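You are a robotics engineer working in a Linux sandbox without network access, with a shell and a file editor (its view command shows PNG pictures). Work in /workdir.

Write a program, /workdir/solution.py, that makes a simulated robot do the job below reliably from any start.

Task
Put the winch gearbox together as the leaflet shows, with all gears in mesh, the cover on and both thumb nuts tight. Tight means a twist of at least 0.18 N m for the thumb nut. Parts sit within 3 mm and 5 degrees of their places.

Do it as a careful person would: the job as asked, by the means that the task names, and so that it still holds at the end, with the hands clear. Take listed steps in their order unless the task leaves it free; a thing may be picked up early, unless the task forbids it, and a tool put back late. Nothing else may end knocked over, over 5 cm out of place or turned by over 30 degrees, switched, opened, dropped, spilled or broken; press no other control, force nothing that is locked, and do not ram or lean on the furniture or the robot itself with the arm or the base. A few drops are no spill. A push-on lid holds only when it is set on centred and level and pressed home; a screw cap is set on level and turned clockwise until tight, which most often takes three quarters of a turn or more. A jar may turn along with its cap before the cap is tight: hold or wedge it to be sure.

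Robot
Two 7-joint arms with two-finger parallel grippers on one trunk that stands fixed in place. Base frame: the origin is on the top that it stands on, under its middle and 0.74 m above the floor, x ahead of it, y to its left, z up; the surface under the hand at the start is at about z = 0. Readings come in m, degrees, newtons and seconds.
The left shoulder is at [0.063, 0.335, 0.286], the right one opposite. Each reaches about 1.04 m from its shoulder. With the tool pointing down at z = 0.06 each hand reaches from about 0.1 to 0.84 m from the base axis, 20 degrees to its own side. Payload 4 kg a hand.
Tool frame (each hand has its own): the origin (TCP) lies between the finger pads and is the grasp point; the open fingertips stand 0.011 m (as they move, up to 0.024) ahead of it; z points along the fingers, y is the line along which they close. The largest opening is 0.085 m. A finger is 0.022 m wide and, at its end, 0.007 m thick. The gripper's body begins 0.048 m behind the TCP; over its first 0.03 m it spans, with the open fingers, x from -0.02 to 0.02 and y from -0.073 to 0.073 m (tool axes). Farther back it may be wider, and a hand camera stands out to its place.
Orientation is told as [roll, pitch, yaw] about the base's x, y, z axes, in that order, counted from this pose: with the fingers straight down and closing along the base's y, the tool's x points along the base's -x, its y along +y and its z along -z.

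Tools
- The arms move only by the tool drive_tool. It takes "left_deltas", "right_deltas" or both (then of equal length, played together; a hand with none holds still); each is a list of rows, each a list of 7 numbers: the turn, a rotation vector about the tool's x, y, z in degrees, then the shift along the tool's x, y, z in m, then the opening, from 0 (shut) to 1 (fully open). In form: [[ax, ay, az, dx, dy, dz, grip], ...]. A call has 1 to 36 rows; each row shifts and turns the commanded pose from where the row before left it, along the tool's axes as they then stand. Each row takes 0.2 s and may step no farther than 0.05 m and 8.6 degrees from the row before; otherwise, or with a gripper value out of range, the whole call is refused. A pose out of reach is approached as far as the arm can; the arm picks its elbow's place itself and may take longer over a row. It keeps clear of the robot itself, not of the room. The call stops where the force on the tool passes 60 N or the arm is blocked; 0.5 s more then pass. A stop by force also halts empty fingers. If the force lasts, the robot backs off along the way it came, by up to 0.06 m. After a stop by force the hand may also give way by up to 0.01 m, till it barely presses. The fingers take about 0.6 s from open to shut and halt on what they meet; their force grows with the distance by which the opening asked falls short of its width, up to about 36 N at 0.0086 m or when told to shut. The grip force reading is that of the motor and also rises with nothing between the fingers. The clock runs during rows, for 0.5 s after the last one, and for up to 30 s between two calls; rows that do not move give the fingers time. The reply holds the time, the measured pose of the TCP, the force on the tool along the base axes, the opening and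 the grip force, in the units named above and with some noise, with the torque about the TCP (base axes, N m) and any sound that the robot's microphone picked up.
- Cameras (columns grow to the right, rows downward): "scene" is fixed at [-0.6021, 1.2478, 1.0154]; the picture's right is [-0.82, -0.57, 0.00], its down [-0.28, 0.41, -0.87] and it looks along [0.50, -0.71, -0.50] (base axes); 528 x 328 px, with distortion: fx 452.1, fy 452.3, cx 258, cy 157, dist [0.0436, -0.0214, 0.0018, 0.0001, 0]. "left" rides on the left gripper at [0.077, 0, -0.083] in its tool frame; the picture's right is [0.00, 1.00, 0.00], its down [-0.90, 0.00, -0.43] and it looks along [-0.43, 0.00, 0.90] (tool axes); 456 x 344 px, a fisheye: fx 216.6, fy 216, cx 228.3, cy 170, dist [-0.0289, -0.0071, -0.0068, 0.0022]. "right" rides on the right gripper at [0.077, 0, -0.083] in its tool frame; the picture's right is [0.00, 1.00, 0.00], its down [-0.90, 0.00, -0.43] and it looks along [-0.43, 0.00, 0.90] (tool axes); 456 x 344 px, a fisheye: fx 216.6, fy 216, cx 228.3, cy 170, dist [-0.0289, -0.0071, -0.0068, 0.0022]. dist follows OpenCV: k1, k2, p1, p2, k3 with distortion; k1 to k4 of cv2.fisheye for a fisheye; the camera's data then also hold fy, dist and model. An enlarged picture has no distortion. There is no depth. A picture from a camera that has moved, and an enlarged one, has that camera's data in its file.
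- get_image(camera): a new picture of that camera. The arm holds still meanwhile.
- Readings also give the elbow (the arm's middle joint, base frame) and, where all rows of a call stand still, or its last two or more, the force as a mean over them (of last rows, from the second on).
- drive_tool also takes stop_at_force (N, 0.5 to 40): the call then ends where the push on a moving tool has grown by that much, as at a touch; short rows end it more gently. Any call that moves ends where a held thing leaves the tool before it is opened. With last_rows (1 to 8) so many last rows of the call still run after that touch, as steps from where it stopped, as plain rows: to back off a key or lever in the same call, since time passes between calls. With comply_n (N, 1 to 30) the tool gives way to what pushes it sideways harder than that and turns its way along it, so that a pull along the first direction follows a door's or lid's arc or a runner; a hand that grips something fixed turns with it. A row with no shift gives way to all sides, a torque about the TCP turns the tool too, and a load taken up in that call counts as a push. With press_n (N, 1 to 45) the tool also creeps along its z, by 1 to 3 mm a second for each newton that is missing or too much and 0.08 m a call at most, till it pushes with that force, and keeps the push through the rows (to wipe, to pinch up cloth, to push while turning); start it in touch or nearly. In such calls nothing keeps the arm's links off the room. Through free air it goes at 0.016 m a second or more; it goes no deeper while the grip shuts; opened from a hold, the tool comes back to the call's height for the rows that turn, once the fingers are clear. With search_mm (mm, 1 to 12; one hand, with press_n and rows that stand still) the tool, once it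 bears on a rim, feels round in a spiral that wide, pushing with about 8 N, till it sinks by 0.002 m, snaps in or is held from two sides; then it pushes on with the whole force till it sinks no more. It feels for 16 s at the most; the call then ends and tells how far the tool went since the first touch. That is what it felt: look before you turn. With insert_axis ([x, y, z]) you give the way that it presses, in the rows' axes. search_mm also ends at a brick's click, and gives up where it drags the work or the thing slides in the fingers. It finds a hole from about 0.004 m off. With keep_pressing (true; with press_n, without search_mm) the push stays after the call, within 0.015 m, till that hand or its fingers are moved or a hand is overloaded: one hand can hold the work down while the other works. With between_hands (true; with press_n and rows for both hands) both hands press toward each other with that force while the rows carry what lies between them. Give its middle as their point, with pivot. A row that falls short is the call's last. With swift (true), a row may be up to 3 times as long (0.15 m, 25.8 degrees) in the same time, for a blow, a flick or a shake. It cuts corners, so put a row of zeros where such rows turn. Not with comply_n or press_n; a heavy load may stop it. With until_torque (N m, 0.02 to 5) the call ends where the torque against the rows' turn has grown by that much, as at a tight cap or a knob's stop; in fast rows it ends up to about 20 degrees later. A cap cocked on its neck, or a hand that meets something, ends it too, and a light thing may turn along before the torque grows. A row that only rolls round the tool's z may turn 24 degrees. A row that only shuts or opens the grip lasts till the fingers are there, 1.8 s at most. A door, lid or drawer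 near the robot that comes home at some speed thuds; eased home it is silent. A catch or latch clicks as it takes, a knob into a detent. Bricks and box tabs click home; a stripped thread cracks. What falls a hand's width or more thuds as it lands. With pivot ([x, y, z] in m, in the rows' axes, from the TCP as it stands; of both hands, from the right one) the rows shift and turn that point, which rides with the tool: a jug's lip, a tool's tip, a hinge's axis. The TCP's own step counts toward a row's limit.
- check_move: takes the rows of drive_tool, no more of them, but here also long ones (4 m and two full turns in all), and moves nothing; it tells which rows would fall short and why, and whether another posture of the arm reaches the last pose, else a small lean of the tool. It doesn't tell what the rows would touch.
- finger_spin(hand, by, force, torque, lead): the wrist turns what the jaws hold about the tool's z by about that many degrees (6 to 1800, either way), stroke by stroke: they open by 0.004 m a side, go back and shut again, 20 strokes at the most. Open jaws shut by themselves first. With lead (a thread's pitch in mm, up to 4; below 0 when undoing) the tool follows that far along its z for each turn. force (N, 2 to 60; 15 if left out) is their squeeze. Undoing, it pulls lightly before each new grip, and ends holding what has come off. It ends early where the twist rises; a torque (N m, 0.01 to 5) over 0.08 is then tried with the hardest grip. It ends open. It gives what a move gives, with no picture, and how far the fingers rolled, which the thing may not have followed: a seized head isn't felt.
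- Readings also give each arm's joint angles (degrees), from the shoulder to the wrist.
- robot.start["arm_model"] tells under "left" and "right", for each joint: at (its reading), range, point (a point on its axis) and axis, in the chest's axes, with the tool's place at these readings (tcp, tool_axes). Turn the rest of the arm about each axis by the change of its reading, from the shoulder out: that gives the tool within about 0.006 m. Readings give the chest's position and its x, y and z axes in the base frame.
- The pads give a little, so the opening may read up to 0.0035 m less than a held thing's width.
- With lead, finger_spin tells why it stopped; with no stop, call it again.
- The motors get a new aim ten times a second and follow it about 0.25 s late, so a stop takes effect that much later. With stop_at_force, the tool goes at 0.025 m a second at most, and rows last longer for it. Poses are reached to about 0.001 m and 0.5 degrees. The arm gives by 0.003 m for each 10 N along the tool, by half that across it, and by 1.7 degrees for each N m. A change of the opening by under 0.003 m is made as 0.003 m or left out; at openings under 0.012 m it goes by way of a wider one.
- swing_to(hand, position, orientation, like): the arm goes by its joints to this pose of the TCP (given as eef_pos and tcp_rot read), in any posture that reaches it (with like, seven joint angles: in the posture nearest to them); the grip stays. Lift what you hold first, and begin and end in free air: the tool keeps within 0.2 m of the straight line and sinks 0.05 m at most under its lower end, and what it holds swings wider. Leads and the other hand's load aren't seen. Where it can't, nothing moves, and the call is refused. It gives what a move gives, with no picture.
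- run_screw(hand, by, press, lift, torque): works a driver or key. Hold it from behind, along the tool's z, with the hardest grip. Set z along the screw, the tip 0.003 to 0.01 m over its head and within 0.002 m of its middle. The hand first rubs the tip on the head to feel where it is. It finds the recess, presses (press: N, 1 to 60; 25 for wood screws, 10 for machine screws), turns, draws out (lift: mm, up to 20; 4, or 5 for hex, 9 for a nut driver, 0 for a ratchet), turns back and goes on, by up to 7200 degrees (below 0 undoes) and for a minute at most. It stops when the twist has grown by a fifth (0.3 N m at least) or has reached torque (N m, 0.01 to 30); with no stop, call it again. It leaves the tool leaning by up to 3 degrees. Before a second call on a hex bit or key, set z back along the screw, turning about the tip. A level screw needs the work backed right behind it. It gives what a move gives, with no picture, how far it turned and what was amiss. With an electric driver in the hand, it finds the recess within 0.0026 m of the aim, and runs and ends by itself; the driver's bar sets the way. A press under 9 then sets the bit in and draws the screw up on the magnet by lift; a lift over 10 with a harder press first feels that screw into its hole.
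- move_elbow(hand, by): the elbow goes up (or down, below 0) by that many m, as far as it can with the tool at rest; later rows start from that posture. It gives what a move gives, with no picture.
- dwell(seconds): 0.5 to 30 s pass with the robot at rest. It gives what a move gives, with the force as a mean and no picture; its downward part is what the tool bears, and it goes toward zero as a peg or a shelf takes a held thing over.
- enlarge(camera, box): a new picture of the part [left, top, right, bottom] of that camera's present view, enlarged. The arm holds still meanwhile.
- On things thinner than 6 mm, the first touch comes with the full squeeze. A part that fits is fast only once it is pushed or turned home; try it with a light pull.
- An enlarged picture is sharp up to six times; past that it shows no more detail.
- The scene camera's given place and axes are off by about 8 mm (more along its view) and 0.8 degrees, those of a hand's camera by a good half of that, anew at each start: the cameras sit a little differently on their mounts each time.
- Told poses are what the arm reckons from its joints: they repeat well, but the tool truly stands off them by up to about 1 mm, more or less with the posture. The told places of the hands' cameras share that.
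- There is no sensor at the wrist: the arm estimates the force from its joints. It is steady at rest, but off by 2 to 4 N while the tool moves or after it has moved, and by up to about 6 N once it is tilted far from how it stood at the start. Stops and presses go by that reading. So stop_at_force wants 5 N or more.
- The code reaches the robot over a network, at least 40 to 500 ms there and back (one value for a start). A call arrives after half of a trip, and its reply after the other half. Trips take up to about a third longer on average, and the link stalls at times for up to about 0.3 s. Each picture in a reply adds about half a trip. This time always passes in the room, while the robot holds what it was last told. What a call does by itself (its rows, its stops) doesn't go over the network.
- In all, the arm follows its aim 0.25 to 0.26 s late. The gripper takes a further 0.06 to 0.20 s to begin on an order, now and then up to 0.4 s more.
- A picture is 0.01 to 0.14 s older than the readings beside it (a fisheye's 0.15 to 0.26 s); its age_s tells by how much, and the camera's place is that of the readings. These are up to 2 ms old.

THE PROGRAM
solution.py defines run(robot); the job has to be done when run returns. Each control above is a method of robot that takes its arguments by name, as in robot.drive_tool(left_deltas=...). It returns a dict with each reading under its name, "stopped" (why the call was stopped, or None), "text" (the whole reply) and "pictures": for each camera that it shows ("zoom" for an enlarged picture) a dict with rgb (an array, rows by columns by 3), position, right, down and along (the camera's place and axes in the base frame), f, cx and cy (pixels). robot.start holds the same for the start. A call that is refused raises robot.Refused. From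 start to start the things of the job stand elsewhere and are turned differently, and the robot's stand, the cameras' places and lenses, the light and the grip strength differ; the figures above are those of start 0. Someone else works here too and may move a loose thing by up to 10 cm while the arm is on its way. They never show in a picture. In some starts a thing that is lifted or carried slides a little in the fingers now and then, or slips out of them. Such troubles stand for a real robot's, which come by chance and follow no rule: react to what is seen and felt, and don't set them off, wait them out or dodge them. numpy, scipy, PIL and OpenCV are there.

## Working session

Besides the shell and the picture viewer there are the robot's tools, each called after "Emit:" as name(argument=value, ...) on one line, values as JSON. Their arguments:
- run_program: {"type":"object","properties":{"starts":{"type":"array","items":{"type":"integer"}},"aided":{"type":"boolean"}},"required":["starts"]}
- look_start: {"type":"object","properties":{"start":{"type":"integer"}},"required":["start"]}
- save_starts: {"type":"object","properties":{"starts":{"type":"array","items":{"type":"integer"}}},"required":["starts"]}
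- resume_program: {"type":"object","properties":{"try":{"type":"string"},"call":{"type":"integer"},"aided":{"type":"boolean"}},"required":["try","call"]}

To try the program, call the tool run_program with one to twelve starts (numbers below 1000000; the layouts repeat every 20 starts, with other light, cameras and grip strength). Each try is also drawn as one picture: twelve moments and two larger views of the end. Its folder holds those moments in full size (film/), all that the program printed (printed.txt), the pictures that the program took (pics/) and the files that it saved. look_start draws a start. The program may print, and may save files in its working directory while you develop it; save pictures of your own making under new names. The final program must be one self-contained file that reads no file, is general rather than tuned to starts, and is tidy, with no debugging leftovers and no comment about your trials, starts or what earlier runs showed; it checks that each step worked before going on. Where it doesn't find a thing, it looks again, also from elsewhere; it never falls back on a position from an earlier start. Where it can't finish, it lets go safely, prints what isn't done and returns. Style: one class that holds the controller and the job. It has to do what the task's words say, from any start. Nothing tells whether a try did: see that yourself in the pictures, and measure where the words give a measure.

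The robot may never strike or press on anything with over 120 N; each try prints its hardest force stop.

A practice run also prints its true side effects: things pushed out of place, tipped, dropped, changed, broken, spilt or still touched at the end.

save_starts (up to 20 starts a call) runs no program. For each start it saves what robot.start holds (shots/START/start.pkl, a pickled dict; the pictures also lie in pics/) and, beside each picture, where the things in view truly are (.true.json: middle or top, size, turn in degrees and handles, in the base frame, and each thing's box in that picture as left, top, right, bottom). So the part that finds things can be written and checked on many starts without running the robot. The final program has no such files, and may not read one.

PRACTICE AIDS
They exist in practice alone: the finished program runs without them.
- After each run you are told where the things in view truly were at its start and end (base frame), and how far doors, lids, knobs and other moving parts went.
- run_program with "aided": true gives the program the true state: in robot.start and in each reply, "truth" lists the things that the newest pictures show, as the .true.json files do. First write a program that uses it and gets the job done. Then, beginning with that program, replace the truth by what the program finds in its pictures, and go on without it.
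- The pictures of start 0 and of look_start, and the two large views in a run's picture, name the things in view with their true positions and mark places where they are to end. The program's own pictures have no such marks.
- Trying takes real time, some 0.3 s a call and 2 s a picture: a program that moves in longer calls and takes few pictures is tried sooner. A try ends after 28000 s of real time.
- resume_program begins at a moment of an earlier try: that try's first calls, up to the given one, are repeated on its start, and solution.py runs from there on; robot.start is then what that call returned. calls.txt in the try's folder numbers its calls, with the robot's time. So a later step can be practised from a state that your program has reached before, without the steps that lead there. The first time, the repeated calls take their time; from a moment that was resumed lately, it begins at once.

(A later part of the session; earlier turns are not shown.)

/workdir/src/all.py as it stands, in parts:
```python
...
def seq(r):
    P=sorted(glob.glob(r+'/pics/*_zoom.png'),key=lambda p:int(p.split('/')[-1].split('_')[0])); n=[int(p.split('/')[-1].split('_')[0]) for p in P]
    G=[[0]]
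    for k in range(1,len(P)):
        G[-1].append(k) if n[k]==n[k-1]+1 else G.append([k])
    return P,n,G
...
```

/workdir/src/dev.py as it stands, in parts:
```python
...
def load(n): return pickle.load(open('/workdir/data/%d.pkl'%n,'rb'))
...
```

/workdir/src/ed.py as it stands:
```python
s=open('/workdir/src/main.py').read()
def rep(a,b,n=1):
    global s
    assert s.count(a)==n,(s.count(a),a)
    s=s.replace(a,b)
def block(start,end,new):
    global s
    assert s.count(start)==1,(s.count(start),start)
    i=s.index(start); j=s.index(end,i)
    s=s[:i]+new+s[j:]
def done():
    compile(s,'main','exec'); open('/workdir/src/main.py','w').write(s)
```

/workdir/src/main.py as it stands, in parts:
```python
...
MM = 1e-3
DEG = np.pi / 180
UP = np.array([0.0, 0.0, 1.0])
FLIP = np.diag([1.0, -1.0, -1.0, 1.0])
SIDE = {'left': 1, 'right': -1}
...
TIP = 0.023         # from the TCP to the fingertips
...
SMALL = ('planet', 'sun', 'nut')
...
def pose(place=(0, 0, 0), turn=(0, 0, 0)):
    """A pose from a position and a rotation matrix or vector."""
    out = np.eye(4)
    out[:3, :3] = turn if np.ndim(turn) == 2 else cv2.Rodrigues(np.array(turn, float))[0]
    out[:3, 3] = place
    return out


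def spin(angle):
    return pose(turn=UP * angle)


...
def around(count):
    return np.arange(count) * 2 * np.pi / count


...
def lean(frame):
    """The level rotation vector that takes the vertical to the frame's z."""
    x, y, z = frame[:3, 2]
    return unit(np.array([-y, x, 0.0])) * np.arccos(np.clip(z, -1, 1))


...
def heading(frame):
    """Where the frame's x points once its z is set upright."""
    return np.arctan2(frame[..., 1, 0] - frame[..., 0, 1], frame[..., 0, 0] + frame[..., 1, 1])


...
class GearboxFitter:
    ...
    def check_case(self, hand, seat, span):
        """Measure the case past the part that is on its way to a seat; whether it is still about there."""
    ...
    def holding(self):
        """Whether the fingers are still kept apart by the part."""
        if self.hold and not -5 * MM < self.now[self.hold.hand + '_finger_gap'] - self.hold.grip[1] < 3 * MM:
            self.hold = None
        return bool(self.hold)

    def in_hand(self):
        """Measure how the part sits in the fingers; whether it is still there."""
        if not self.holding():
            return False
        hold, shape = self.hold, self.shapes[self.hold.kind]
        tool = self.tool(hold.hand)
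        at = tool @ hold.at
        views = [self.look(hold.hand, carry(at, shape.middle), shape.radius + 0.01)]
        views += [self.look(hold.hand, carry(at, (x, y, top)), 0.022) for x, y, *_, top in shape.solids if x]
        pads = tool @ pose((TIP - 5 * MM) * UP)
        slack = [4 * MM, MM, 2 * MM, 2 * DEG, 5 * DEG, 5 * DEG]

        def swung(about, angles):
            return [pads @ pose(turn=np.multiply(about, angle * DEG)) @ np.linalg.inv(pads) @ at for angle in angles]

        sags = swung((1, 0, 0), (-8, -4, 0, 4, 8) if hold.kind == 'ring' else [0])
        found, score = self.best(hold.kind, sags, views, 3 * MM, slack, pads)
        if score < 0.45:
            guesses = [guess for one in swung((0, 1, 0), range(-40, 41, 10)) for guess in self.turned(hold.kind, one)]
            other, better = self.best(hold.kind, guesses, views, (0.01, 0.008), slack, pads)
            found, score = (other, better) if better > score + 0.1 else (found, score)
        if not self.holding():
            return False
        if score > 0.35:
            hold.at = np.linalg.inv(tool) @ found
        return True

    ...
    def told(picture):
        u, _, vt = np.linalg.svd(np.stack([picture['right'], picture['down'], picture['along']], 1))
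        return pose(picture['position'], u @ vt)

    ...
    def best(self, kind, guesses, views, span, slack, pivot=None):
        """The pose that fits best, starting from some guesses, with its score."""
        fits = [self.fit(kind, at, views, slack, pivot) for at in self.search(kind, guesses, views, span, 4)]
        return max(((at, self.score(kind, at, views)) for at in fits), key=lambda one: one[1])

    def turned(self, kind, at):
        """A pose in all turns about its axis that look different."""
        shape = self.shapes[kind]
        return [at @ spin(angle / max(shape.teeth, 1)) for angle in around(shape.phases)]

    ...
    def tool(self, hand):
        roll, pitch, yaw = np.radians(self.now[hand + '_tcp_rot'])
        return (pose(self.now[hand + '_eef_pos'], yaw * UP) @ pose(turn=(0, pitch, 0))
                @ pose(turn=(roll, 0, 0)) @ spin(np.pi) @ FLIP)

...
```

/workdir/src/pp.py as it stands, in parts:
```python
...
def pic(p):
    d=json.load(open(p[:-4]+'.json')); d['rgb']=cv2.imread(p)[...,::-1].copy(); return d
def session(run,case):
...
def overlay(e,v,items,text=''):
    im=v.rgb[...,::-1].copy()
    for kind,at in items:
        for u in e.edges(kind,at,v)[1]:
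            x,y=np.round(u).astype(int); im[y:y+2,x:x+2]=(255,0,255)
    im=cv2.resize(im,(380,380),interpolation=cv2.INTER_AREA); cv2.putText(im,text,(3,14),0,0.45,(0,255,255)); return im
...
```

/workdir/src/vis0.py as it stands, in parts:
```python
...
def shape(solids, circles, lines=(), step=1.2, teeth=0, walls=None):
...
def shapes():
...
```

View /workdir/tmp/o.png

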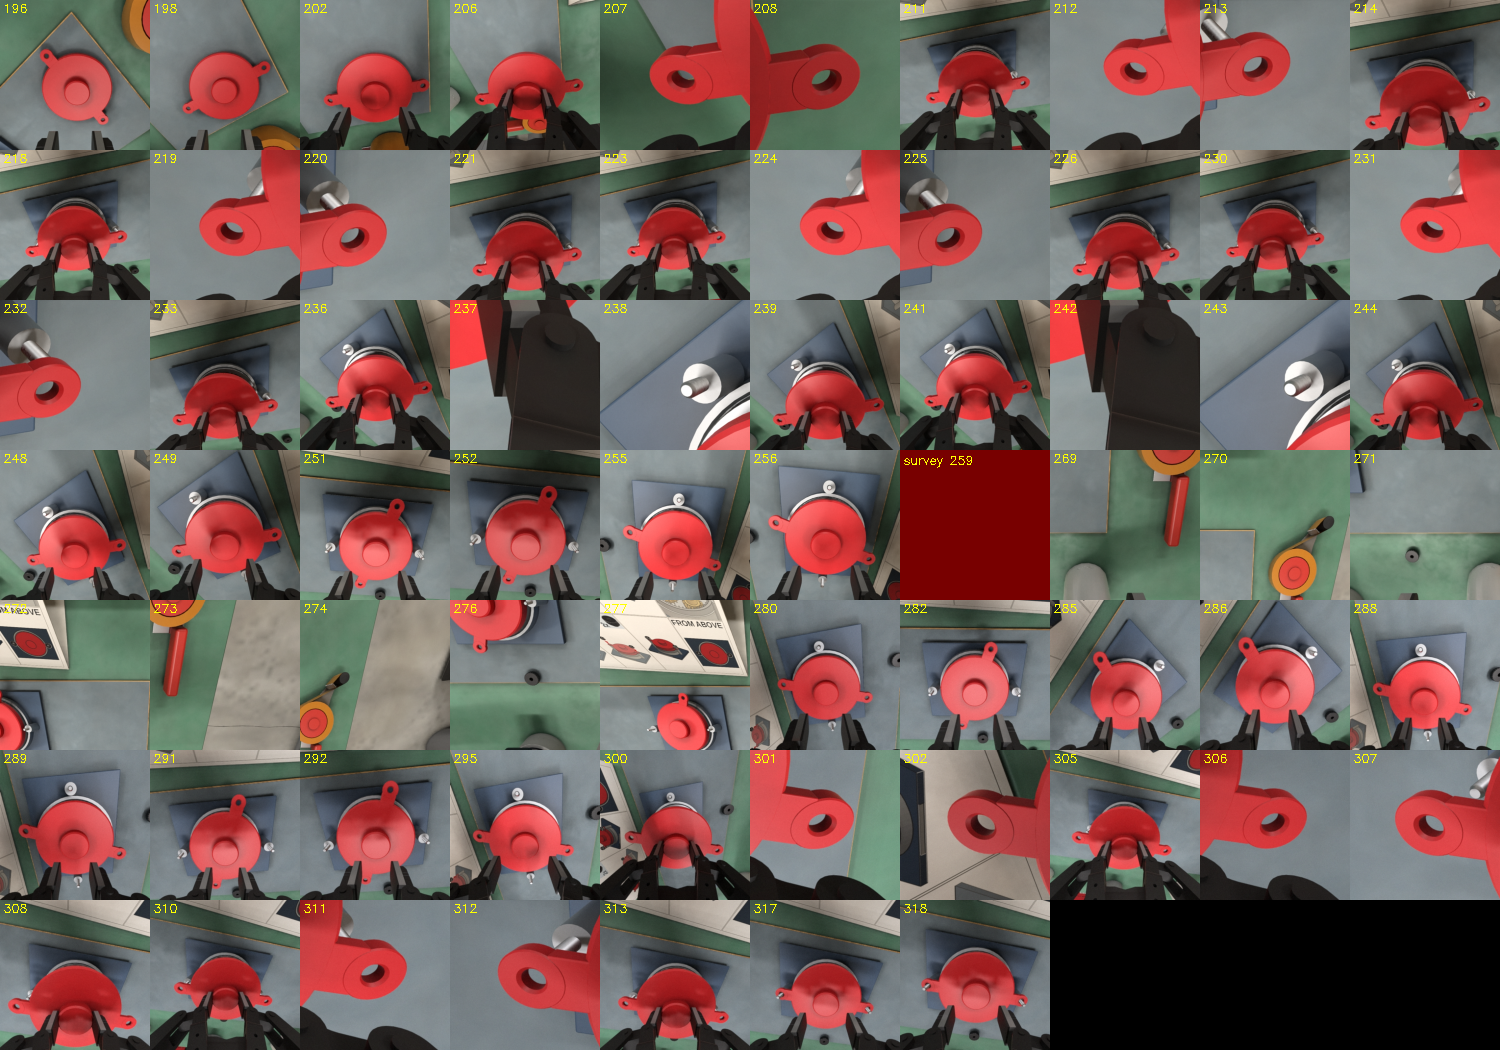

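```bash
cd /workdir/src && cat > p14.py <<'E'
from pp import *
os.environ['Q']='1'
e,view,n=session('030_start306',(0.342,0.0)); hand='right'
P,n,G=seq('/workdir/runs/030_start306'); at=dict(zip(n,P)); shape=e.shapes['cover']
case=e.shapes['case']
for seat in e.seats[:5]:
    s=e.shapes[seat.kind].solids.copy(); s[:,:2]+=seat.place[:2]; s[:,4:]+=seat.place[2]; case.solids=np.vstack([case.solids,s])
def toolof(k): return e.told(pic(at[k]))@np.linalg.inv(e.fixing[hand])
def look(k):
    v=view(k,hand); half=0.022
    fingers=[(x,side*(half+out),0,radius,-0.08,z) for side in (-1,1) for x in (-0.007,0,0.007) for out,radius,z in ((0.004,0.0055,TIP),(0.012,0.009,-0.005),(0.022,0.013,-0.025))]
    v.blockers.append((toolof(k),np.array(fingers))); return v
t=toolof(206); V=[look(k) for k in (206,207,208)]
g=[t@pose((0,0,TIP-0.0025+0.018))@FLIP@spin(a) for a in around(90)]
a0,s=e.best('cover',g,V,(0.004,0.004),[4*MM]*3+[5*DEG]*3); print('first',s)
e.hold=Record(hand=hand,kind='cover',grip=shape.grips[0],at=np.linalg.inv(t)@a0); e.holding=lambda:True
O=[]; best=e.best
def spy(*a,**k):
    r=best(*a,**k); print('    best',a[0],len(a[1]),'%.2f'%r[1]); return r
e.best=spy
for k in (206,211,218,223,230,236,241):
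    t=toolof(k); e.tool=lambda h:t; V=[look(k+j) for j in range(3)]; it=iter(V); e.look=lambda *a:next(it)
    e.in_hand(); h=FLIP@e.hold.at; w=t@e.hold.at
    print(k,'tool',np.round(t[:3,3],4),'az %.1f'%(heading(t@FLIP)/DEG),'hold',np.round(h[:3,3]*1e3,1),'lean',np.round(lean(h)/DEG,1),'turn %.1f'%(heading(h)/DEG),'world',np.round(w[:3,3],4))
    O.append(np.vstack([cv2.resize(overlay(e,v,[('cover',w)],str(k)),(220,220),interpolation=cv2.INTER_AREA) for v in V]))
    if k>206:
        it=iter([look(k+3)]); ok=e.check_case(hand,e.seats[5],0.005); print('    case',ok,np.round(e.case[:3,3],4),'%.2f'%(heading(e.case)/DEG))
cv2.imwrite('/workdir/tmp/o.png',np.hstack(O))
E
python3 p14.py; grep -n "" ../runs/030_start306/calls.txt | sed -n 185,222p | cut -d: -f2 | tr '\n' ';'
```

```text
left True [-3.2  4.4  3.3] [0.3431 0.0011 0.012 ] -0.4804504952154008
right True [ 3.1 -2.5 -8.8] [ 0.3444 -0.0006  0.012 ] -0.06978644573911615
first 0.6865177750587463
    best cover 1 0.69
206 tool [ 0.3545 -0.2953  0.1501] az 77.8 hold [  1.3   0.  -41.8] lean [ 0.2 -0.4  0. ] turn 99.6 world [ 0.3548 -0.2939  0.1083]
    best cover 1 0.47
211 tool [3.461e-01 2.000e-04 1.418e-01] az -9.9 hold [  5.   -2.5 -42.7] lean [-0.1 -1.3  0. ] turn 101.1 world [ 0.3503 -0.0034  0.0991]
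    best case 3 0.69
    case True [ 0.3449 -0.0004  0.012 ] -0.07
    best cover 1 0.47
218 tool [0.3421 0.0019 0.1258] az -10.9 hold [  5.4  -2.6 -42.1] lean [-0.2 -1.5  0. ] turn 101.2 world [ 0.3462 -0.0017  0.0836]
    best case 3 0.62
    case True [ 0.3444 -0.0008  0.012 ] -0.17
    best cover 1 0.45
223 tool [0.341  0.0025 0.1242] az -11.4 hold [  5.7  -2.8 -42.2] lean [-0.4 -1.9  0. ] turn 101.3 world [ 0.3451 -0.0012  0.0819]
    best case 3 0.62
    case True [ 0.3445 -0.0008  0.012 ] -0.16
    best cover 1 0.42
    best cover 405 0.51
230 tool [0.3404 0.0031 0.1239] az -11.9 hold [  7.4  -2.7 -42.5] lean [-0.8 -2.9  0. ] turn 102.1 world [ 3.459e-01 -3.000e-04  8.120e-02]
    best case 3 0.65
    case True [ 0.3445 -0.0005  0.012 ] -0.10
    best cover 1 0.48
236 tool [ 0.3446 -0.0049  0.1279] az 57.8 hold [  7.4  -2.9 -42.8] lean [-0.3 -3.6  0. ] turn 101.8 world [ 0.35   -0.0008  0.0849]
    best case 3 0.76
    case True [ 0.3446 -0.0007  0.012 ] 0.06
    best cover 1 0.46
241 tool [ 0.3435 -0.0015  0.1292] az 58.6 hold [  6.7  -3.7 -44.6] lean [ 1.2 -1.7  0. ] turn 100.9 world [0.3492 0.0012 0.0844]
    best case 3 0.76
    case True [ 0.3449 -0.0007  0.012 ] 0.07
185 305.2 s enlarge;186 305.6 s enlarge;187 305.9 s enlarge;188 306.3 s enlarge;189 307.8 s drive_tool;190 308.0 s enlarge;191 308.3 s enlarge;192 308.6 s enlarge;193 309.0 s enlarge;194 310.9 s drive_tool;195 312.2 s drive_tool;196 313.6 s drive_tool;197 313.8 s enlarge;198 314.1 s enlarge;199 314.4 s enlarge;200 316.0 s enlarge;201 319.1 s drive_tool;202 319.3 s enlarge;203 319.6 s enlarge;204 319.9 s enlarge;205 320.3 s enlarge;206 321.8 s drive_tool;207 322.0 s enlarge;208 322.3 s enlarge;209 322.6 s enlarge;210 323.0 s enlarge;211 326.7 s drive_tool;212 327.8 s drive_tool;213 329.9 s drive_tool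;214 330.1 s enlarge;215 330.5 s enlarge;216 333.9 s drive_tool;217 334.1 s enlarge;218 334.5 s enlarge;219 338.2 s drive_tool;220 338.4 s enlarge;221 338.8 s enlarge;222 343.4 s drive_tool;
```

View /workdir/tmp/o.png

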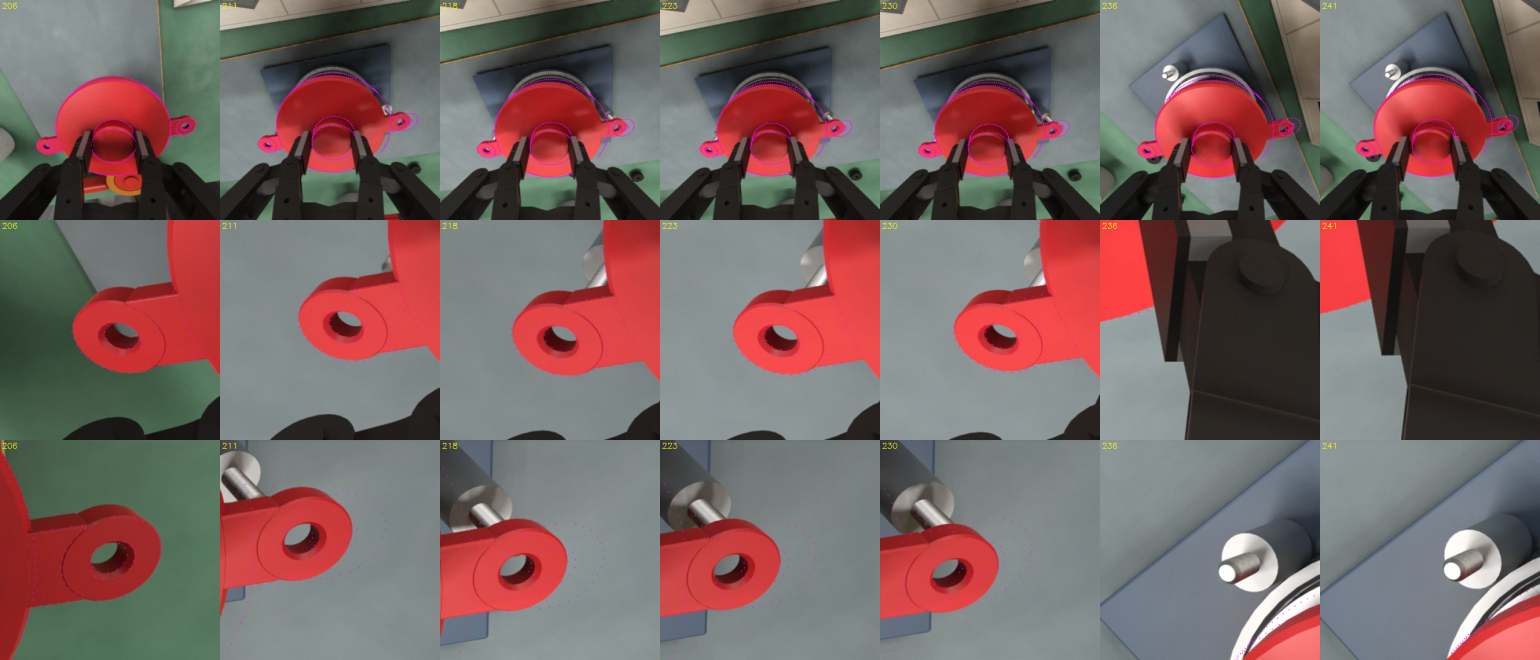

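```bash
cd /workdir/src && sed '/^O=\[\]; best/,$d' p14.py > p15.py && cat >> p15.py <<'E'
import time
h0=e.hold.at.copy(); O=[]
for k in (206,211,218,230,236):
    t=toolof(k); V=[look(k+j) for j in range(3)]; pads=t@pose((TIP-5*MM)*UP); slack=[4*MM,MM,2*MM,2*DEG,5*DEG,5*DEG]; a=t@h0
    for name,guesses,span in (('now',[a],3*MM),('3,4',[a],(3*MM,4*MM)),('3,8',[a],(3*MM,8*MM)),('6,8',[a],(6*MM,8*MM)),
                              ('slides',[pose(t[:3,2]*d*MM)@a for d in (0,2,4,6,8,10)],3*MM)):
        t0=time.time(); w,s=e.best('cover',guesses,V,span,slack,pads); h=FLIP@np.linalg.inv(t)@w
        print(k,name,'%.2f'%s,np.round(h[:3,3]*1e3,1),np.round(lean(h)/DEG,1),'%.1f'%(heading(h)/DEG),'%.2fs'%(time.time()-t0))
    O.append(np.vstack([cv2.resize(overlay(e,v,[('cover',w)],str(k)),(300,300),interpolation=cv2.INTER_AREA) for v in V]))
cv2.imwrite('/workdir/tmp/o.png',np.hstack(O))
E
python3 p15.py
```

```text
left True [-3.2  4.4  3.3] [0.3431 0.0011 0.012 ] -0.4804504952154008
right True [ 3.1 -2.5 -8.8] [ 0.3444 -0.0006  0.012 ] -0.06978644573911615
first 0.6865177750587463
206 now 0.69 [  1.3   0.  -41.8] [ 0.2 -0.4  0. ] 99.6 0.04s
206 3,4 0.69 [  1.3   0.  -41.8] [ 0.2 -0.4  0. ] 99.6 0.03s
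206 3,8 0.69 [  1.3   0.  -41.8] [ 0.2 -0.4  0. ] 99.6 0.04s
206 6,8 0.69 [  1.3   0.  -41.8] [ 0.2 -0.4  0. ] 99.6 0.04s
206 slides 0.69 [  1.3   0.  -41.8] [ 0.2 -0.4  0. ] 99.6 0.13s
211 now 0.47 [  5.   -2.5 -42.7] [-0.1 -1.3  0. ] 101.1 0.04s
211 3,4 0.65 [  1.    0.2 -47.3] [0.4 0.2 0. ] 100.6 0.03s
211 3,8 0.65 [  1.    0.2 -47.3] [0.4 0.2 0. ] 100.6 0.04s
211 6,8 0.65 [  1.    0.2 -47.3] [0.4 0.2 0. ] 100.6 0.03s
211 slides 0.65 [  1.    0.2 -47.3] [0.3 0.2 0. ] 100.7 0.13s
218 now 0.47 [  5.4  -2.6 -42.1] [-0.2 -1.5  0. ] 101.3 0.04s
218 3,4 0.65 [  0.9   0.3 -47.3] [0.4 0.  0. ] 100.6 0.03s
218 3,8 0.65 [  0.9   0.3 -47.3] [0.4 0.  0. ] 100.6 0.03s
218 6,8 0.65 [  0.9   0.3 -47.3] [0.4 0.  0. ] 100.6 0.03s
218 slides 0.64 [  0.9   0.3 -47.3] [0.3 0.1 0. ] 100.7 0.12s
230 now 0.44 [  6.7  -2.9 -42.1] [-0.8 -4.2  0. ] 101.3 0.04s
230 3,4 0.65 [  2.5  -0.1 -47.1] [-0.4 -2.8  0. ] 100.8 0.03s
230 3,8 0.65 [  2.4  -0.  -47.1] [-0.5 -2.8  0. ] 100.9 0.03s
230 6,8 0.65 [  2.4  -0.  -47.1] [-0.5 -2.8  0. ] 100.9 0.03s
230 slides 0.65 [  2.5  -0.1 -47.1] [-0.4 -2.8  0. ] 100.8 0.13s
236 now 0.47 [  7.6  -2.8 -42.4] [-0.6 -3.9  0. ] 101.9 0.03s
236 3,4 0.47 [  7.6  -2.8 -42.4] [-0.6 -3.9  0. ] 101.9 0.03s
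236 3,8 0.47 [  7.6  -2.8 -42.4] [-0.6 -3.9  0. ] 101.9 0.03s
236 6,8 0.28 [  9.3  -2.4 -37.2] [-0.9 -0.8  0. ] 100.8 0.03s
236 slides 0.71 [  2.9  -0.2 -47.2] [-0.6 -2.   0. ] 100.7 0.12s
```

```bash
cd /workdir/src && cat > p16.py <<'E'
from pp import *
import io, contextlib
os.environ['Q']='1'
XY={}
for s in range(20):
    d=json.load(open(f'/workdir/shots/{s}/pics/000_scene.true.json')); L=d if isinstance(d,list) else d.get('things',d)
    XY[s]=[t['centre'][:2] for t in L if t['name']=='winch gear case'][0]
slack=[4*MM,MM,2*MM,2*DEG,5*DEG,5*DEG]
for run in sorted(os.path.basename(p) for p in glob.glob('/workdir/runs/03[01]_*'))[int(sys.argv[1])::2]:
    s=int(run.split('start')[1])
    with contextlib.redirect_stdout(io.StringIO()): e,view,n=session(run,XY[s%20])
    P,n,G=seq('/workdir/runs/'+run); at=dict(zip(n,P)); last=None
    def toolof(k,hand): return e.told(json.load(open(at[k][:-4]+'.json')))@np.linalg.inv(e.fixing[hand])
    def look(k,hand,half):
        v=view(k,hand)
        fingers=[(x,side*(half+out),0,radius,-0.08,z) for side in (-1,1) for x in (-0.007,0,0.007) for out,radius,z in ((0.004,0.0055,TIP),(0.012,0.009,-0.005),(0.022,0.013,-0.025))]
        v.blockers.append((toolof(k,hand),np.array(fingers))); return v
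    for g in G:
        k=n[g[0]]
        if g[0]<24: continue
        d=pic(at[k])
        if d['position'][2]>0.5: continue
        h,w=d['rgb'].shape[:2]; t=toolof(k,'left'); c=np.linalg.inv(t)@e.told(d); r=c[:3,:3]@[(w/2-d['cx'])/d['f'],(h/2-d['cy'])/d['f'],1]
        aim=c[:3,3]+r*(0.028-c[2,3])/r[2]; rad=w/2/d['f']*np.linalg.norm(aim-c[:3,3])
        kinds=['cover'] if len(g)>=3 and rad>0.07 else ['ring'] if rad>0.06 and abs(aim[1])>0.035 else list(SMALL) if rad<0.04 and np.hypot(*aim[:2])<0.012 else []
        R=[]
        for kind,hand in product(kinds,SIDE):
            shape=e.shapes[kind]; off,width,low,high=shape.grips[0]; t=toolof(k,hand); pads=t@pose((TIP-5*MM)*UP)
            V=[look(k+j,hand,width/2) for j in range(3 if kind=='cover' else 1)]
            a=t@pose((0,np.sign(aim[1])*off,TIP-2.5*MM+low))@FLIP
            if last and last[:2]==(kind,hand) and k-last[3]<9: a=t@last[2]; gs=[a]
            else: gs=e.turned(kind,a)
            a1,s1=e.best(kind,gs,V,3*MM,slack,pads)
            if len(gs)>1: a=a@spin(heading(np.linalg.inv(a)@a1))
            R.append((s1,kind,hand,a,V,t,pads))
        if not R: continue
        s1,kind,hand,a,V,t,pads=max(R,key=lambda r:r[0])
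        sags=[pads@pose(turn=(x*DEG,0,0))@np.linalg.inv(pads)@a for x in ((-8,-4,0,4,8) if kind=='ring' else [0])]
        fits=[e.best(kind,[pose(z*MM*t[:3,2])@one for one in sags],V,3*MM,slack,pads) for z in (0,3,6)]
        top=max(fits,key=lambda f:f[1])
        if top[1]<0.45: continue
        H=[np.linalg.inv(t)@f[0] for f in (fits[0],top)]
        last=(kind,hand,H[int(top[1]>fits[0][1]+0.05)],k)
        print(s,k,kind,hand,'%.2f %.3f %.1f %.1f'%(fits[0][1],top[1]-fits[0][1],(H[1]-H[0])[2,3]/MM,(H[1]-H[0])[0,3]/MM),flush=True)
E
(timeout 500 python3 p16.py 0 > ../tmp/p16a.txt 2>&1 &) ; time timeout 500 python3 p16.py 1 > ../tmp/p16b.txt 2>&1; sleep 12; cat ../tmp/p16[ab].txt | awk '{n[$3]++} END{for(k in n) print k,n[k]}'; cat ../tmp/p16[ab].txt | awk '$6>0.015' | sort -k6 -n -r
```

```text
nut 168
ring 74
sun 76
planet 222
cover 74
317 201 sun left 0.13 0.669 0.7 6.5
302 377 nut right 0.24 0.605 2.4 5.3
303 379 nut right 0.20 0.588 5.5 3.8
303 278 nut right 0.22 0.584 5.0 4.2
319 72 ring left 0.21 0.538 -0.5 3.4
301 441 nut right 0.21 0.523 4.6 4.4
319 259 nut left 0.32 0.518 -2.2 6.1
318 341 nut left 0.37 0.473 9.4 -9.1
315 266 sun right 0.23 0.462 4.2 -0.7
319 240 nut right 0.17 0.441 2.8 10.3
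339 212 cover right 0.26 0.407 5.1 -0.2
313 67 ring left 0.30 0.366 4.2 0.5
311 221 sun right 0.36 0.346 6.0 -1.1
313 257 sun left 0.24 0.343 2.1 -0.9
311 281 cover left 0.27 0.276 5.8 1.0
316 231 cover right 0.36 0.252 4.1 -3.5
316 67 ring right 0.56 0.249 -1.2 -0.5
304 201 sun left 0.58 0.220 1.9 -0.1
318 292 cover right 0.36 0.217 2.5 2.0
314 225 cover right 0.42 0.195 4.0 -3.1
339 243 nut left 0.49 0.189 3.3 -0.8
306 211 cover right 0.47 0.181 4.7 -4.0
302 128 planet right 0.35 0.161 -1.2 7.2
309 102 ring right 0.57 0.146 -0.9 -0.7
309 268 cover right 0.52 0.115 1.3 -0.5
306 300 cover left 0.49 0.097 2.4 -0.2
312 211 sun right 0.72 0.080 0.9 -1.0
316 377 nut right 0.83 0.031 0.6 -0.5
302 380 nut right 0.83 0.029 0.2 -0.2
339 351 nut left 0.84 0.027 0.5 -0.5
316 275 nut right 0.83 0.025 0.4 -0.4
336 382 nut right 0.84 0.023 0.5 -0.4
311 392 nut left 0.59 0.019 0.5 -0.4
302 384 nut right 0.83 0.019 0.4 -0.3
336 386 nut right 0.85 0.018 0.5 -0.5
309 320 nut right 0.77 0.017 0.3 -0.3
303 382 nut right 0.78 0.017 0.4 -0.4
339 451 nut left 0.84 0.016 0.5 -0.4
311 399 nut left 0.59 0.016 0.6 -0.6
307 334 nut left 0.80 0.016 0.2 -0.2
real	3m31.118s
user	3m26.350s
sys	0m1.926s
```

```bash
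cd /workdir/src && python3 - <<'E'
from ed import *
rep("""        sags = swung((1, 0, 0), (-8, -4, 0, 4, 8) if hold.kind == 'ring' else [0])
        found, score = self.best(hold.kind, sags, views, 3 * MM, slack, pads)
        if score < 0.45:
            guesses = [guess for one in swung((0, 1, 0), range(-40, 41, 10)) for guess in self.turned(hold.kind, one)]
            other, better = self.best(hold.kind, guesses, views, (0.01, 0.008), slack, pads)
            found, score = (other, better) if better > score + 0.1 else (found, score)
        if not self.holding():
""","""        def tried(guesses, span, margin):
            return *self.best(hold.kind, guesses, views, span, slack, pads), margin

        # That the part has slid along the fingers, or swung between them, must show by a margin.
        sags = swung((1, 0, 0), (-8, -4, 0, 4, 8) if hold.kind == 'ring' else [0])
        fits = [tried([pose(slid * MM * tool[:3, 2]) @ sag for sag in sags], 3 * MM, 0.05 * (slid > 0))
                for slid in (0, 3, 6)]
        if fits[0][1] < 0.45:
            guesses = [guess for one in swung((0, 1, 0), range(-40, 41, 10)) for guess in self.turned(hold.kind, one)]
            fits.append(tried(guesses, (0.01, 0.008), 0.1))
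        found, score, _ = max(fits, key=lambda one: one[1] - one[2])
        if not self.holding():
""")
done()
E
python3 p14.py | grep -v "best\|case"; awk 'length>120{print FILENAME": "FNR": "length}' main.py; sed -n '/def in_hand/,/def held_square/p' main.py
```

```text
left True [-3.2  4.4  3.3] [0.3431 0.0011 0.012 ] -0.4804504952154008
right True [ 3.1 -2.5 -8.8] [ 0.3444 -0.0006  0.012 ] -0.06978644573911615
first 0.6865177750587463
206 tool [ 0.3545 -0.2953  0.1501] az 77.8 hold [  1.3   0.  -41.8] lean [ 0.2 -0.4  0. ] turn 99.6 world [ 0.3548 -0.2939  0.1083]
211 tool [3.461e-01 2.000e-04 1.418e-01] az -9.9 hold [  1.    0.2 -47.3] lean [0.3 0.2 0. ] turn 100.7 world [ 0.3468 -0.      0.0945]
218 tool [0.3421 0.0019 0.1258] az -10.9 hold [  0.9   0.3 -47.3] lean [0.3 0.1 0. ] turn 100.7 world [0.3422 0.0021 0.0786]
223 tool [0.341  0.0025 0.1242] az -11.4 hold [  1.2   0.2 -47.3] lean [ 0.  -0.4  0. ] turn 100.9 world [0.3413 0.0026 0.0768]
230 tool [0.3404 0.0031 0.1239] az -11.9 hold [  2.5  -0.1 -47.1] lean [-0.4 -2.8  0. ] turn 100.8 world [0.3414 0.0034 0.0768]
236 tool [ 0.3446 -0.0049  0.1279] az 57.8 hold [  2.9  -0.2 -47.2] lean [-0.6 -2.1  0. ] turn 100.8 world [ 0.3453 -0.0032  0.0806]
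241 tool [ 0.3435 -0.0015  0.1292] az 58.6 hold [  2.9  -0.2 -47.2] lean [-0.6 -2.1  0. ] turn 100.8 world [ 3.443e-01 -2.000e-04  8.200e-02]
    def in_hand(self):
        """Measure how the part sits in the fingers; whether it is still there."""
        if not self.holding():
            return False
        hold, shape = self.hold, self.shapes[self.hold.kind]
        tool = self.tool(hold.hand)
        at = tool @ hold.at
        views = [self.look(hold.hand, carry(at, shape.middle), shape.radius + 0.01)]
        views += [self.look(hold.hand, carry(at, (x, y, top)), 0.022) for x, y, *_, top in shape.solids if x]
        pads = tool @ pose((TIP - 5 * MM) * UP)
        slack = [4 * MM, MM, 2 * MM, 2 * DEG, 5 * DEG, 5 * DEG]

        def swung(about, angles):
            return [pads @ pose(turn=np.multiply(about, angle * DEG)) @ np.linalg.inv(pads) @ at for angle in angles]

        def tried(guesses, span, margin):
            return *self.best(hold.kind, guesses, views, span, slack, pads), margin

        # That the part has slid along the fingers, or swung between them, must show by a margin.
        sags = swung((1, 0, 0), (-8, -4, 0, 4, 8) if hold.kind == 'ring' else [0])
        fits = [tried([pose(slid * MM * tool[:3, 2]) @ sag for sag in sags], 3 * MM, 0.05 * (slid > 0))
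                for slid in (0, 3, 6)]
        if fits[0][1] < 0.45:
            guesses = [guess for one in swung((0, 1, 0), range(-40, 41, 10)) for guess in self.turned(hold.kind, one)]
            fits.append(tried(guesses, (0.01, 0.008), 0.1))
        found, score, _ = max(fits, key=lambda one: one[1] - one[2])
        if not self.holding():
            return False
        if score > 0.35:
            hold.at = np.linalg.inv(tool) @ found
        return True

    def held_square(self):
```

View /workdir/tmp/o.png

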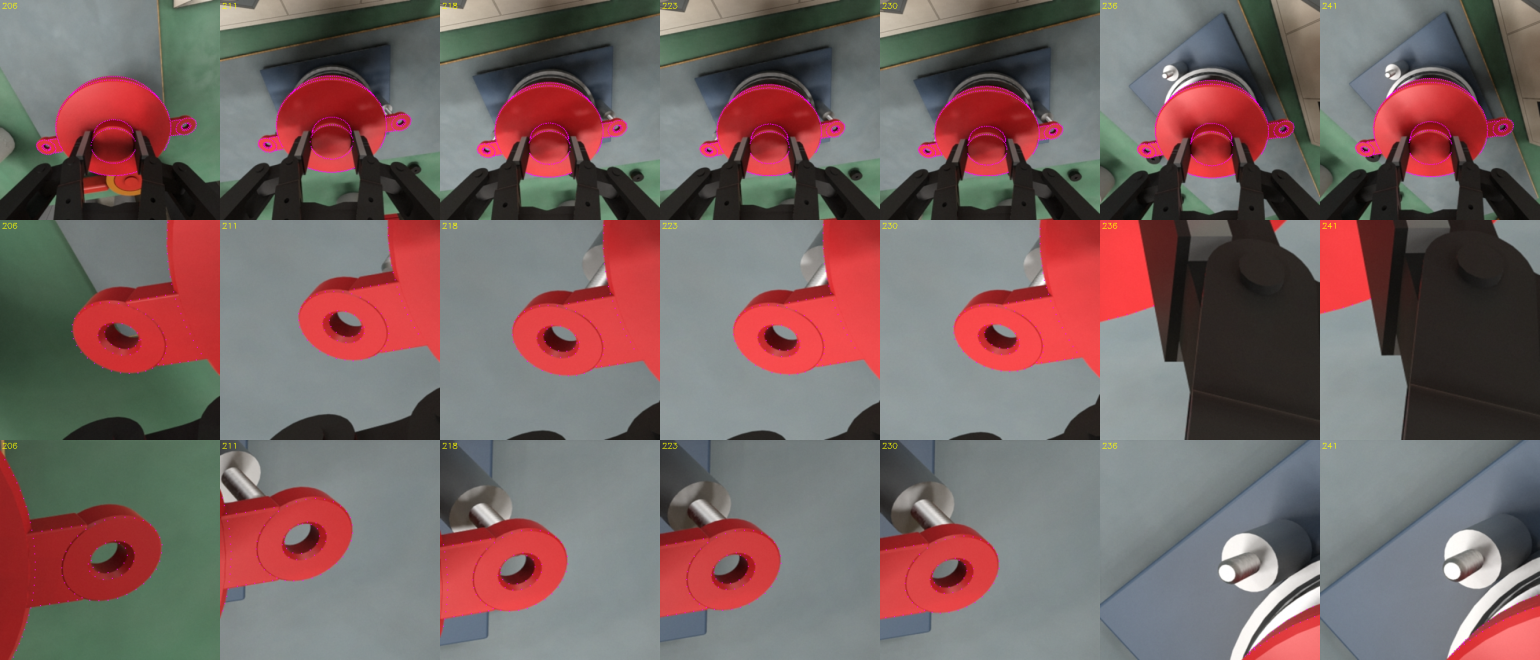

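```bash
cd /workdir && cp src/main.py src/main_v9.py && cp src/main.py solution.py && python3 -c "import solution"
```

```text
(no output)
```

Emit:
run_program(starts=[406,419,411,400,415,403], aided=false)

```text
start 406: the program ran to its end; ended at 733 s after 403 calls; force stops 0; side effects: none; picture: runs/032_start406/film.png
truly, at the start (base frame, m): ring gear middle [0.357, 0.2, 0.02], turned -76.0 degrees; sun gear middle [0.191, 0.231, 0.026], turned -21.0 degrees; planet gear middle [0.291, 0.384, 0.021], turned -97.0 degrees; planet gear middle [0.369, 0.337, 0.026], turned -131.0 degrees; planet gear middle [0.221, 0.076, 0.026], turned -2.0 degrees; gear cover middle [0.35, -0.293, 0.029], turned -3.0 degrees; thumb nut middle [0.128, -0.172, 0.008], turned 163.0 degrees; thumb nut middle [0.192, -0.023, 0.02], turned -109.0 degrees; winch leaflet middle [0.576, 0.033, 0.133], turned -93.0 degrees; winch gear case middle [0.342, 0.0, 0.051], turned -90.0 degrees; winch board middle [0.312, 0.0, 0.006], turned -90.0 degrees; ignition coil box middle [0.302, 0.475, 0.028], turned -84.0 degrees; disc sander plug middle [0.8, 0.142, 0.2], turned 180.0 degrees; brake cylinder middle [0.202, 0.47, 0.023], turned -102.0 degrees; cordless polisher middle [0.9, -0.101, 0.294], turned -180.0 degrees
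truly, at the end (base frame, m): ring gear middle [0.342, 0.0, 0.048], turned -100.0 degrees; sun gear middle [0.342, 0.001, 0.054], turned -42.0 degrees; planet gear middle [0.325, -0.028, 0.054], turned 81.0 degrees; planet gear middle [0.325, 0.03, 0.054], turned 176.0 degrees; planet gear middle [0.376, 0.001, 0.054], turned 57.0 degrees; gear cover middle [0.343, 0.001, 0.074], turned -90.0 degrees; thumb nut middle [0.342, -0.076, 0.083], turned -180.0 degrees; thumb nut middle [0.342, 0.078, 0.083], turned -102.0 degrees; red tape gun middle [0.315, -0.475, 0.029], turned 0.0 degrees; ignition coil box middle [0.302, 0.475, 0.028], turned -84.0 degrees; brake cylinder middle [0.202, 0.47, 0.023], turned -102.0 degrees

start 419: the program ran to its end; ended at 503 s after 316 calls; force stops 0; side effects: none; picture: runs/032_start419/film.png
truly, at the start (base frame, m): ring gear middle [0.357, 0.05, 0.02], turned -76.0 degrees; sun gear middle [0.178, -0.029, 0.026], turned 163.0 degrees; planet gear middle [0.403, 0.23, 0.022], turned 104.0 degrees; planet gear middle [0.304, 0.206, 0.026], turned 84.0 degrees; planet gear middle [0.184, 0.167, 0.026], turned -47.0 degrees; gear cover middle [0.29, -0.404, 0.029], turned 5.0 degrees; thumb nut middle [0.154, -0.298, 0.008], turned 81.0 degrees; thumb nut middle [0.186, -0.237, 0.02], turned -40.0 degrees; winch leaflet middle [0.573, -0.173, 0.133], turned -87.0 degrees; winch gear case middle [0.342, -0.15, 0.051], turned -90.0 degrees; winch board middle [0.312, -0.15, 0.006], turned -90.0 degrees; ignition coil box middle [0.302, 0.325, 0.028], turned -84.0 degrees; disc sander plug middle [0.8, -0.008, 0.2], turned 180.0 degrees; cordless polisher middle [0.9, -0.251, 0.294], turned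 -180.0 degrees; battery pack middle [0.9, -0.25, 0.172], turned -180.0 degrees; brake cylinder middle [0.202, 0.32, 0.023], turned -102.0 degrees
truly, at the end (base frame, m): ring gear middle [0.321, -0.068, 0.047], turned -86.0 degrees; sun gear middle [0.178, -0.029, 0.026], turned 163.0 degrees; planet gear middle [0.403, 0.23, 0.022], turned 104.0 degrees; planet gear middle [0.304, 0.206, 0.026], turned 84.0 degrees; planet gear middle [0.184, 0.167, 0.026], turned -47.0 degrees; gear cover middle [0.29, -0.404, 0.029], turned 5.0 degrees; thumb nut middle [0.154, -0.298, 0.008], turned 81.0 degrees; thumb nut middle [0.186, -0.237, 0.02], turned -40.0 degrees; red tape gun middle [0.315, -0.625, 0.029], turned 0.0 degrees; ignition coil box middle [0.302, 0.325, 0.028], turned -84.0 degrees; brake cylinder middle [0.202, 0.32, 0.023], turned -102.0 degrees
Stopped: no ring gear was found. Not done: ring gear, planet gear 1, planet gear 2, planet gear 3, sun gear, cover, thumb nut 1, thumb nut 2.

start 411: the program ran to its end; ended at 1047 s after 469 calls; force stops 0; side effects: none; picture: runs/032_start411/film.png
truly, at the start (base frame, m): ring gear middle [0.307, 0.2, 0.02], turned -76.0 degrees; sun gear middle [0.128, 0.075, 0.026], turned 131.0 degrees; planet gear middle [0.279, 0.344, 0.026], turned 41.0 degrees; planet gear middle [0.192, 0.366, 0.026], turned -111.0 degrees; planet gear middle [0.117, 0.201, 0.022], turned 153.0 degrees; gear cover middle [0.256, -0.232, 0.029], turned 99.0 degrees; thumb nut middle [0.172, -0.018, 0.02], turned 24.0 degrees; thumb nut middle [0.096, -0.158, 0.008], turned 101.0 degrees; winch leaflet middle [0.515, -0.032, 0.133], turned -89.0 degrees; winch gear case middle [0.292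, 0.0, 0.051], turned -90.0 degrees; winch board middle [0.262, 0.0, 0.006], turned -90.0 degrees; ignition coil box middle [0.252, 0.475, 0.028], turned -84.0 degrees; disc sander plug middle [0.75, 0.142, 0.2], turned 180.0 degrees; brake cylinder middle [0.152, 0.47, 0.023], turned -102.0 degrees
truly, at the end (base frame, m): ring gear middle [0.291, 0.0, 0.048], turned -110.0 degrees; planet gear middle [0.275, 0.03, 0.054], turned -19.0 degrees; planet gear middle [0.326, 0.001, 0.054], turned 125.0 degrees; planet gear middle [0.275, -0.029, 0.054], turned 170.0 degrees; gear cover middle [0.293, 0.001, 0.074], turned 90.0 degrees; thumb nut middle [0.292, 0.078, 0.083], turned 31.0 degrees; thumb nut middle [0.292, -0.076, 0.083], turned 173.0 degrees; red tape gun middle [0.265, -0.475, 0.029], turned 0.0 degrees; ignition coil box middle [0.252, 0.475, 0.028], turned -84.0 degrees; brake cylinder middle [0.152, 0.47, 0.023], turned -102.0 degrees

start 400: the program ran to its end; ended at 879 s after 418 calls; force stops 0; side effects: none; picture: runs/032_start400/film.png
truly, at the start (base frame, m): ring gear middle [0.387, 0.142, 0.02], turned -95.0 degrees; sun gear middle [0.184, -0.072, 0.026], turned 75.0 degrees; planet gear middle [0.383, 0.308, 0.026], turned 56.0 degrees; planet gear middle [0.307, 0.315, 0.026], turned -145.0 degrees; planet gear middle [0.223, 0.206, 0.026], turned -38.0 degrees; gear cover middle [0.352, -0.285, 0.029], turned -72.0 degrees; thumb nut middle [0.152, -0.276, 0.008], turned -47.0 degrees; thumb nut middle [0.168, 0.002, 0.012], turned 90.0 degrees; winch gear case middle [0.342, -0.05, 0.051], turned -90.0 degrees; winch leaflet middle [0.575, -0.106, 0.133], turned -88.0 degrees; winch board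 middle [0.312, -0.05, 0.006], turned -90.0 degrees; ignition coil box middle [0.302, 0.425, 0.028], turned -84.0 degrees; disc sander plug middle [0.8, 0.092, 0.2], turned 180.0 degrees; brake cylinder middle [0.202, 0.42, 0.023], turned -102.0 degrees; disc sander cord middle [0.847, 0.124, 0.148]
truly, at the end (base frame, m): ring gear middle [0.341, -0.05, 0.048], turned -131.0 degrees; sun gear middle [0.342, -0.05, 0.054], turned 8.0 degrees; planet gear middle [0.325, -0.02, 0.054], turned 19.0 degrees; planet gear middle [0.375, -0.05, 0.054], turned -149.0 degrees; planet gear middle [0.325, -0.079, 0.054], turned 42.0 degrees; gear cover middle [0.342, -0.051, 0.074], turned -90.0 degrees; thumb nut middle [0.341, 0.027, 0.083], turned -116.0 degrees; thumb nut middle [0.341, -0.127, 0.083], turned -34.0 degrees; red tape gun middle [0.315, -0.525, 0.029], turned 0.0 degrees; ignition coil box middle [0.302, 0.425, 0.028], turned -84.0 degrees; brake cylinder middle [0.202, 0.42, 0.023], turned -102.0 degrees

start 415: the program ran to its end; ended at 729 s after 391 calls; force stops 0; side effects: none; picture: runs/032_start415/film.png
truly, at the start (base frame, m): ring gear middle [0.357, 0.05, 0.02], turned -76.0 degrees; sun gear middle [0.161, 0.134, 0.019], turned 16.0 degrees; planet gear middle [0.341, 0.19, 0.026], turned -6.0 degrees; planet gear middle [0.277, 0.16, 0.026], turned -53.0 degrees; planet gear middle [0.141, -0.216, 0.014], turned -56.0 degrees; gear cover middle [0.306, -0.408, 0.029], turned 162.0 degrees; thumb nut middle [0.22, -0.085, 0.02], turned 31.0 degrees; thumb nut middle [0.213, -0.134, 0.02], turned -178.0 degrees; winch leaflet middle [0.564, -0.18, 0.133], turned -90.0 degrees; winch gear case middle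 [0.342, -0.15, 0.051], turned -90.0 degrees; winch board middle [0.312, -0.15, 0.006], turned -90.0 degrees; ignition coil box middle [0.302, 0.325, 0.028], turned -84.0 degrees; brake cylinder middle [0.202, 0.32, 0.023], turned -102.0 degrees; cordless polisher trigger middle [0.9, -0.282, 0.308], slid to -0.0 (shut 0.0, open 0.006); cordless polisher middle [0.9, -0.251, 0.294], turned -180.0 degrees
truly, at the end (base frame, m): ring gear middle [0.341, -0.151, 0.048], turned -100.0 degrees; sun gear middle [0.341, -0.15, 0.054], turned 108.0 degrees; planet gear middle [0.376, -0.151, 0.054], turned 8.0 degrees; planet gear middle [0.324, -0.18, 0.054], turned -159.0 degrees; planet gear middle [0.325, -0.122, 0.054], turned -134.0 degrees; gear cover middle [0.342, -0.151, 0.074], turned -90.0 degrees; thumb nut middle [0.341, -0.074, 0.083], turned -12.0 degrees; thumb nut middle [0.341, -0.228, 0.083], turned 132.0 degrees; red tape gun middle [0.315, -0.625, 0.029], turned 0.0 degrees; ignition coil box middle [0.302, 0.325, 0.028], turned -84.0 degrees; brake cylinder middle [0.202, 0.32, 0.023], turned -102.0 degrees
truly, parts that move: cordless polisher trigger slides from 0 (shut) to 6 (open) mm: -0 at the start, -0 to -0 on the way, -0 at the end

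start 403: the program ran to its end; ended at 983 s after 530 calls; force stops 0; side effects: none; picture: runs/032_start403/film.png
truly, at the start (base frame, m): ring gear middle [0.357, 0.15, 0.02], turned -76.0 degrees; sun gear middle [0.164, 0.02, 0.02], turned 59.0 degrees; planet gear middle [0.445, 0.287, 0.026], turned 135.0 degrees; planet gear middle [0.31, 0.286, 0.026], turned -42.0 degrees; planet gear middle [0.197, 0.119, 0.026], turned 102.0 degrees; gear cover middle [0.352, -0.285, 0.029], turned -72.0 degrees; thumb nut middle [0.187, -0.351, 0.02], turned -98.0 degrees; thumb nut middle [0.139, -0.255, 0.008], turned 98.0 degrees; winch leaflet middle [0.566, -0.048, 0.133], turned -89.0 degrees; ignition coil box middle [0.302, 0.425, 0.028], turned -84.0 degrees; winch gear case middle [0.342, -0.05, 0.051], turned -90.0 degrees; winch board middle [0.312, -0.05, 0.006], turned -90.0 degrees; brake cylinder middle [0.202, 0.42, 0.023], turned -102.0 degrees
truly, at the end (base frame, m): ring gear middle [0.342, -0.05, 0.048], turned -102.0 degrees; sun gear middle [0.342, -0.05, 0.054], turned -7.0 degrees; planet gear middle [0.325, -0.079, 0.054], turned 4.0 degrees; planet gear middle [0.375, -0.05, 0.054], turned -43.0 degrees; planet gear middle [0.325, -0.02, 0.054], turned 123.0 degrees; gear cover middle [0.342, -0.05, 0.074], turned -90.0 degrees; thumb nut middle [0.342, 0.027, 0.083], turned -91.0 degrees; thumb nut middle [0.342, -0.127, 0.083], turned 64.0 degrees; red tape gun middle [0.315, -0.525, 0.029], turned 0.0 degrees; ignition coil box middle [0.302, 0.425, 0.028], turned -84.0 degrees; brake cylinder middle [0.202, 0.42, 0.023], turned -102.0 degrees
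```

```bash
cd /workdir/src && python3 - <<'E'
import json,cv2,numpy as np
from all import seq
P,n,G=seq('../runs/032_start419'); T=[]; s=250
for p,k in list(zip(P,n))[24:]:
    z=json.load(open(p[:-4]+'.json'))['position']
    if z[2]>0.5: continue
    im=cv2.imread(p); f=s/max(im.shape[:2]); im=cv2.resize(im,None,fx=f,fy=f,interpolation=cv2.INTER_AREA); o=np.zeros((s,s,3),np.uint8); o[:im.shape[0],:im.shape[1]]=im[:s,:s]
    cv2.putText(o,'#%d'%k,(3,14),0,0.5,(0,255,255),1); T.append(o)
print([ (n[g[0]],len(g)) for g in G])
T=T[:30]
while len(T)%6: T.append(T[0]*0)
cv2.imwrite('../tmp/o.png',np.vstack([np.hstack(T[k:k+6]) for k in range(0,len(T),6)]))
E
```

```text
[(11, 4), (16, 4), (23, 3), (27, 5), (36, 1), (38, 1), (41, 1), (43, 1), (47, 1), (50, 1), (52, 1), (55, 1), (58, 1), (60, 1), (64, 1), (69, 1), (73, 2), (77, 2), (80, 2), (85, 7), (93, 1), (97, 8), (109, 1), (111, 1), (115, 11), (127, 1), (130, 3), (134, 9), (146, 1), (148, 1), (151, 1), (159, 8), (169, 3), (173, 5), (181, 1), (183, 1), (186, 3), (190, 9), (201, 6), (208, 6), (217, 1), (219, 1), (223, 1), (225, 11), (238, 8), (247, 4), (254, 1), (256, 1), (259, 12), (274, 12), (289, 1), (291, 1), (294, 12), (309, 12), (323, 1), (326, 1), (330, 12), (345, 12)]
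```

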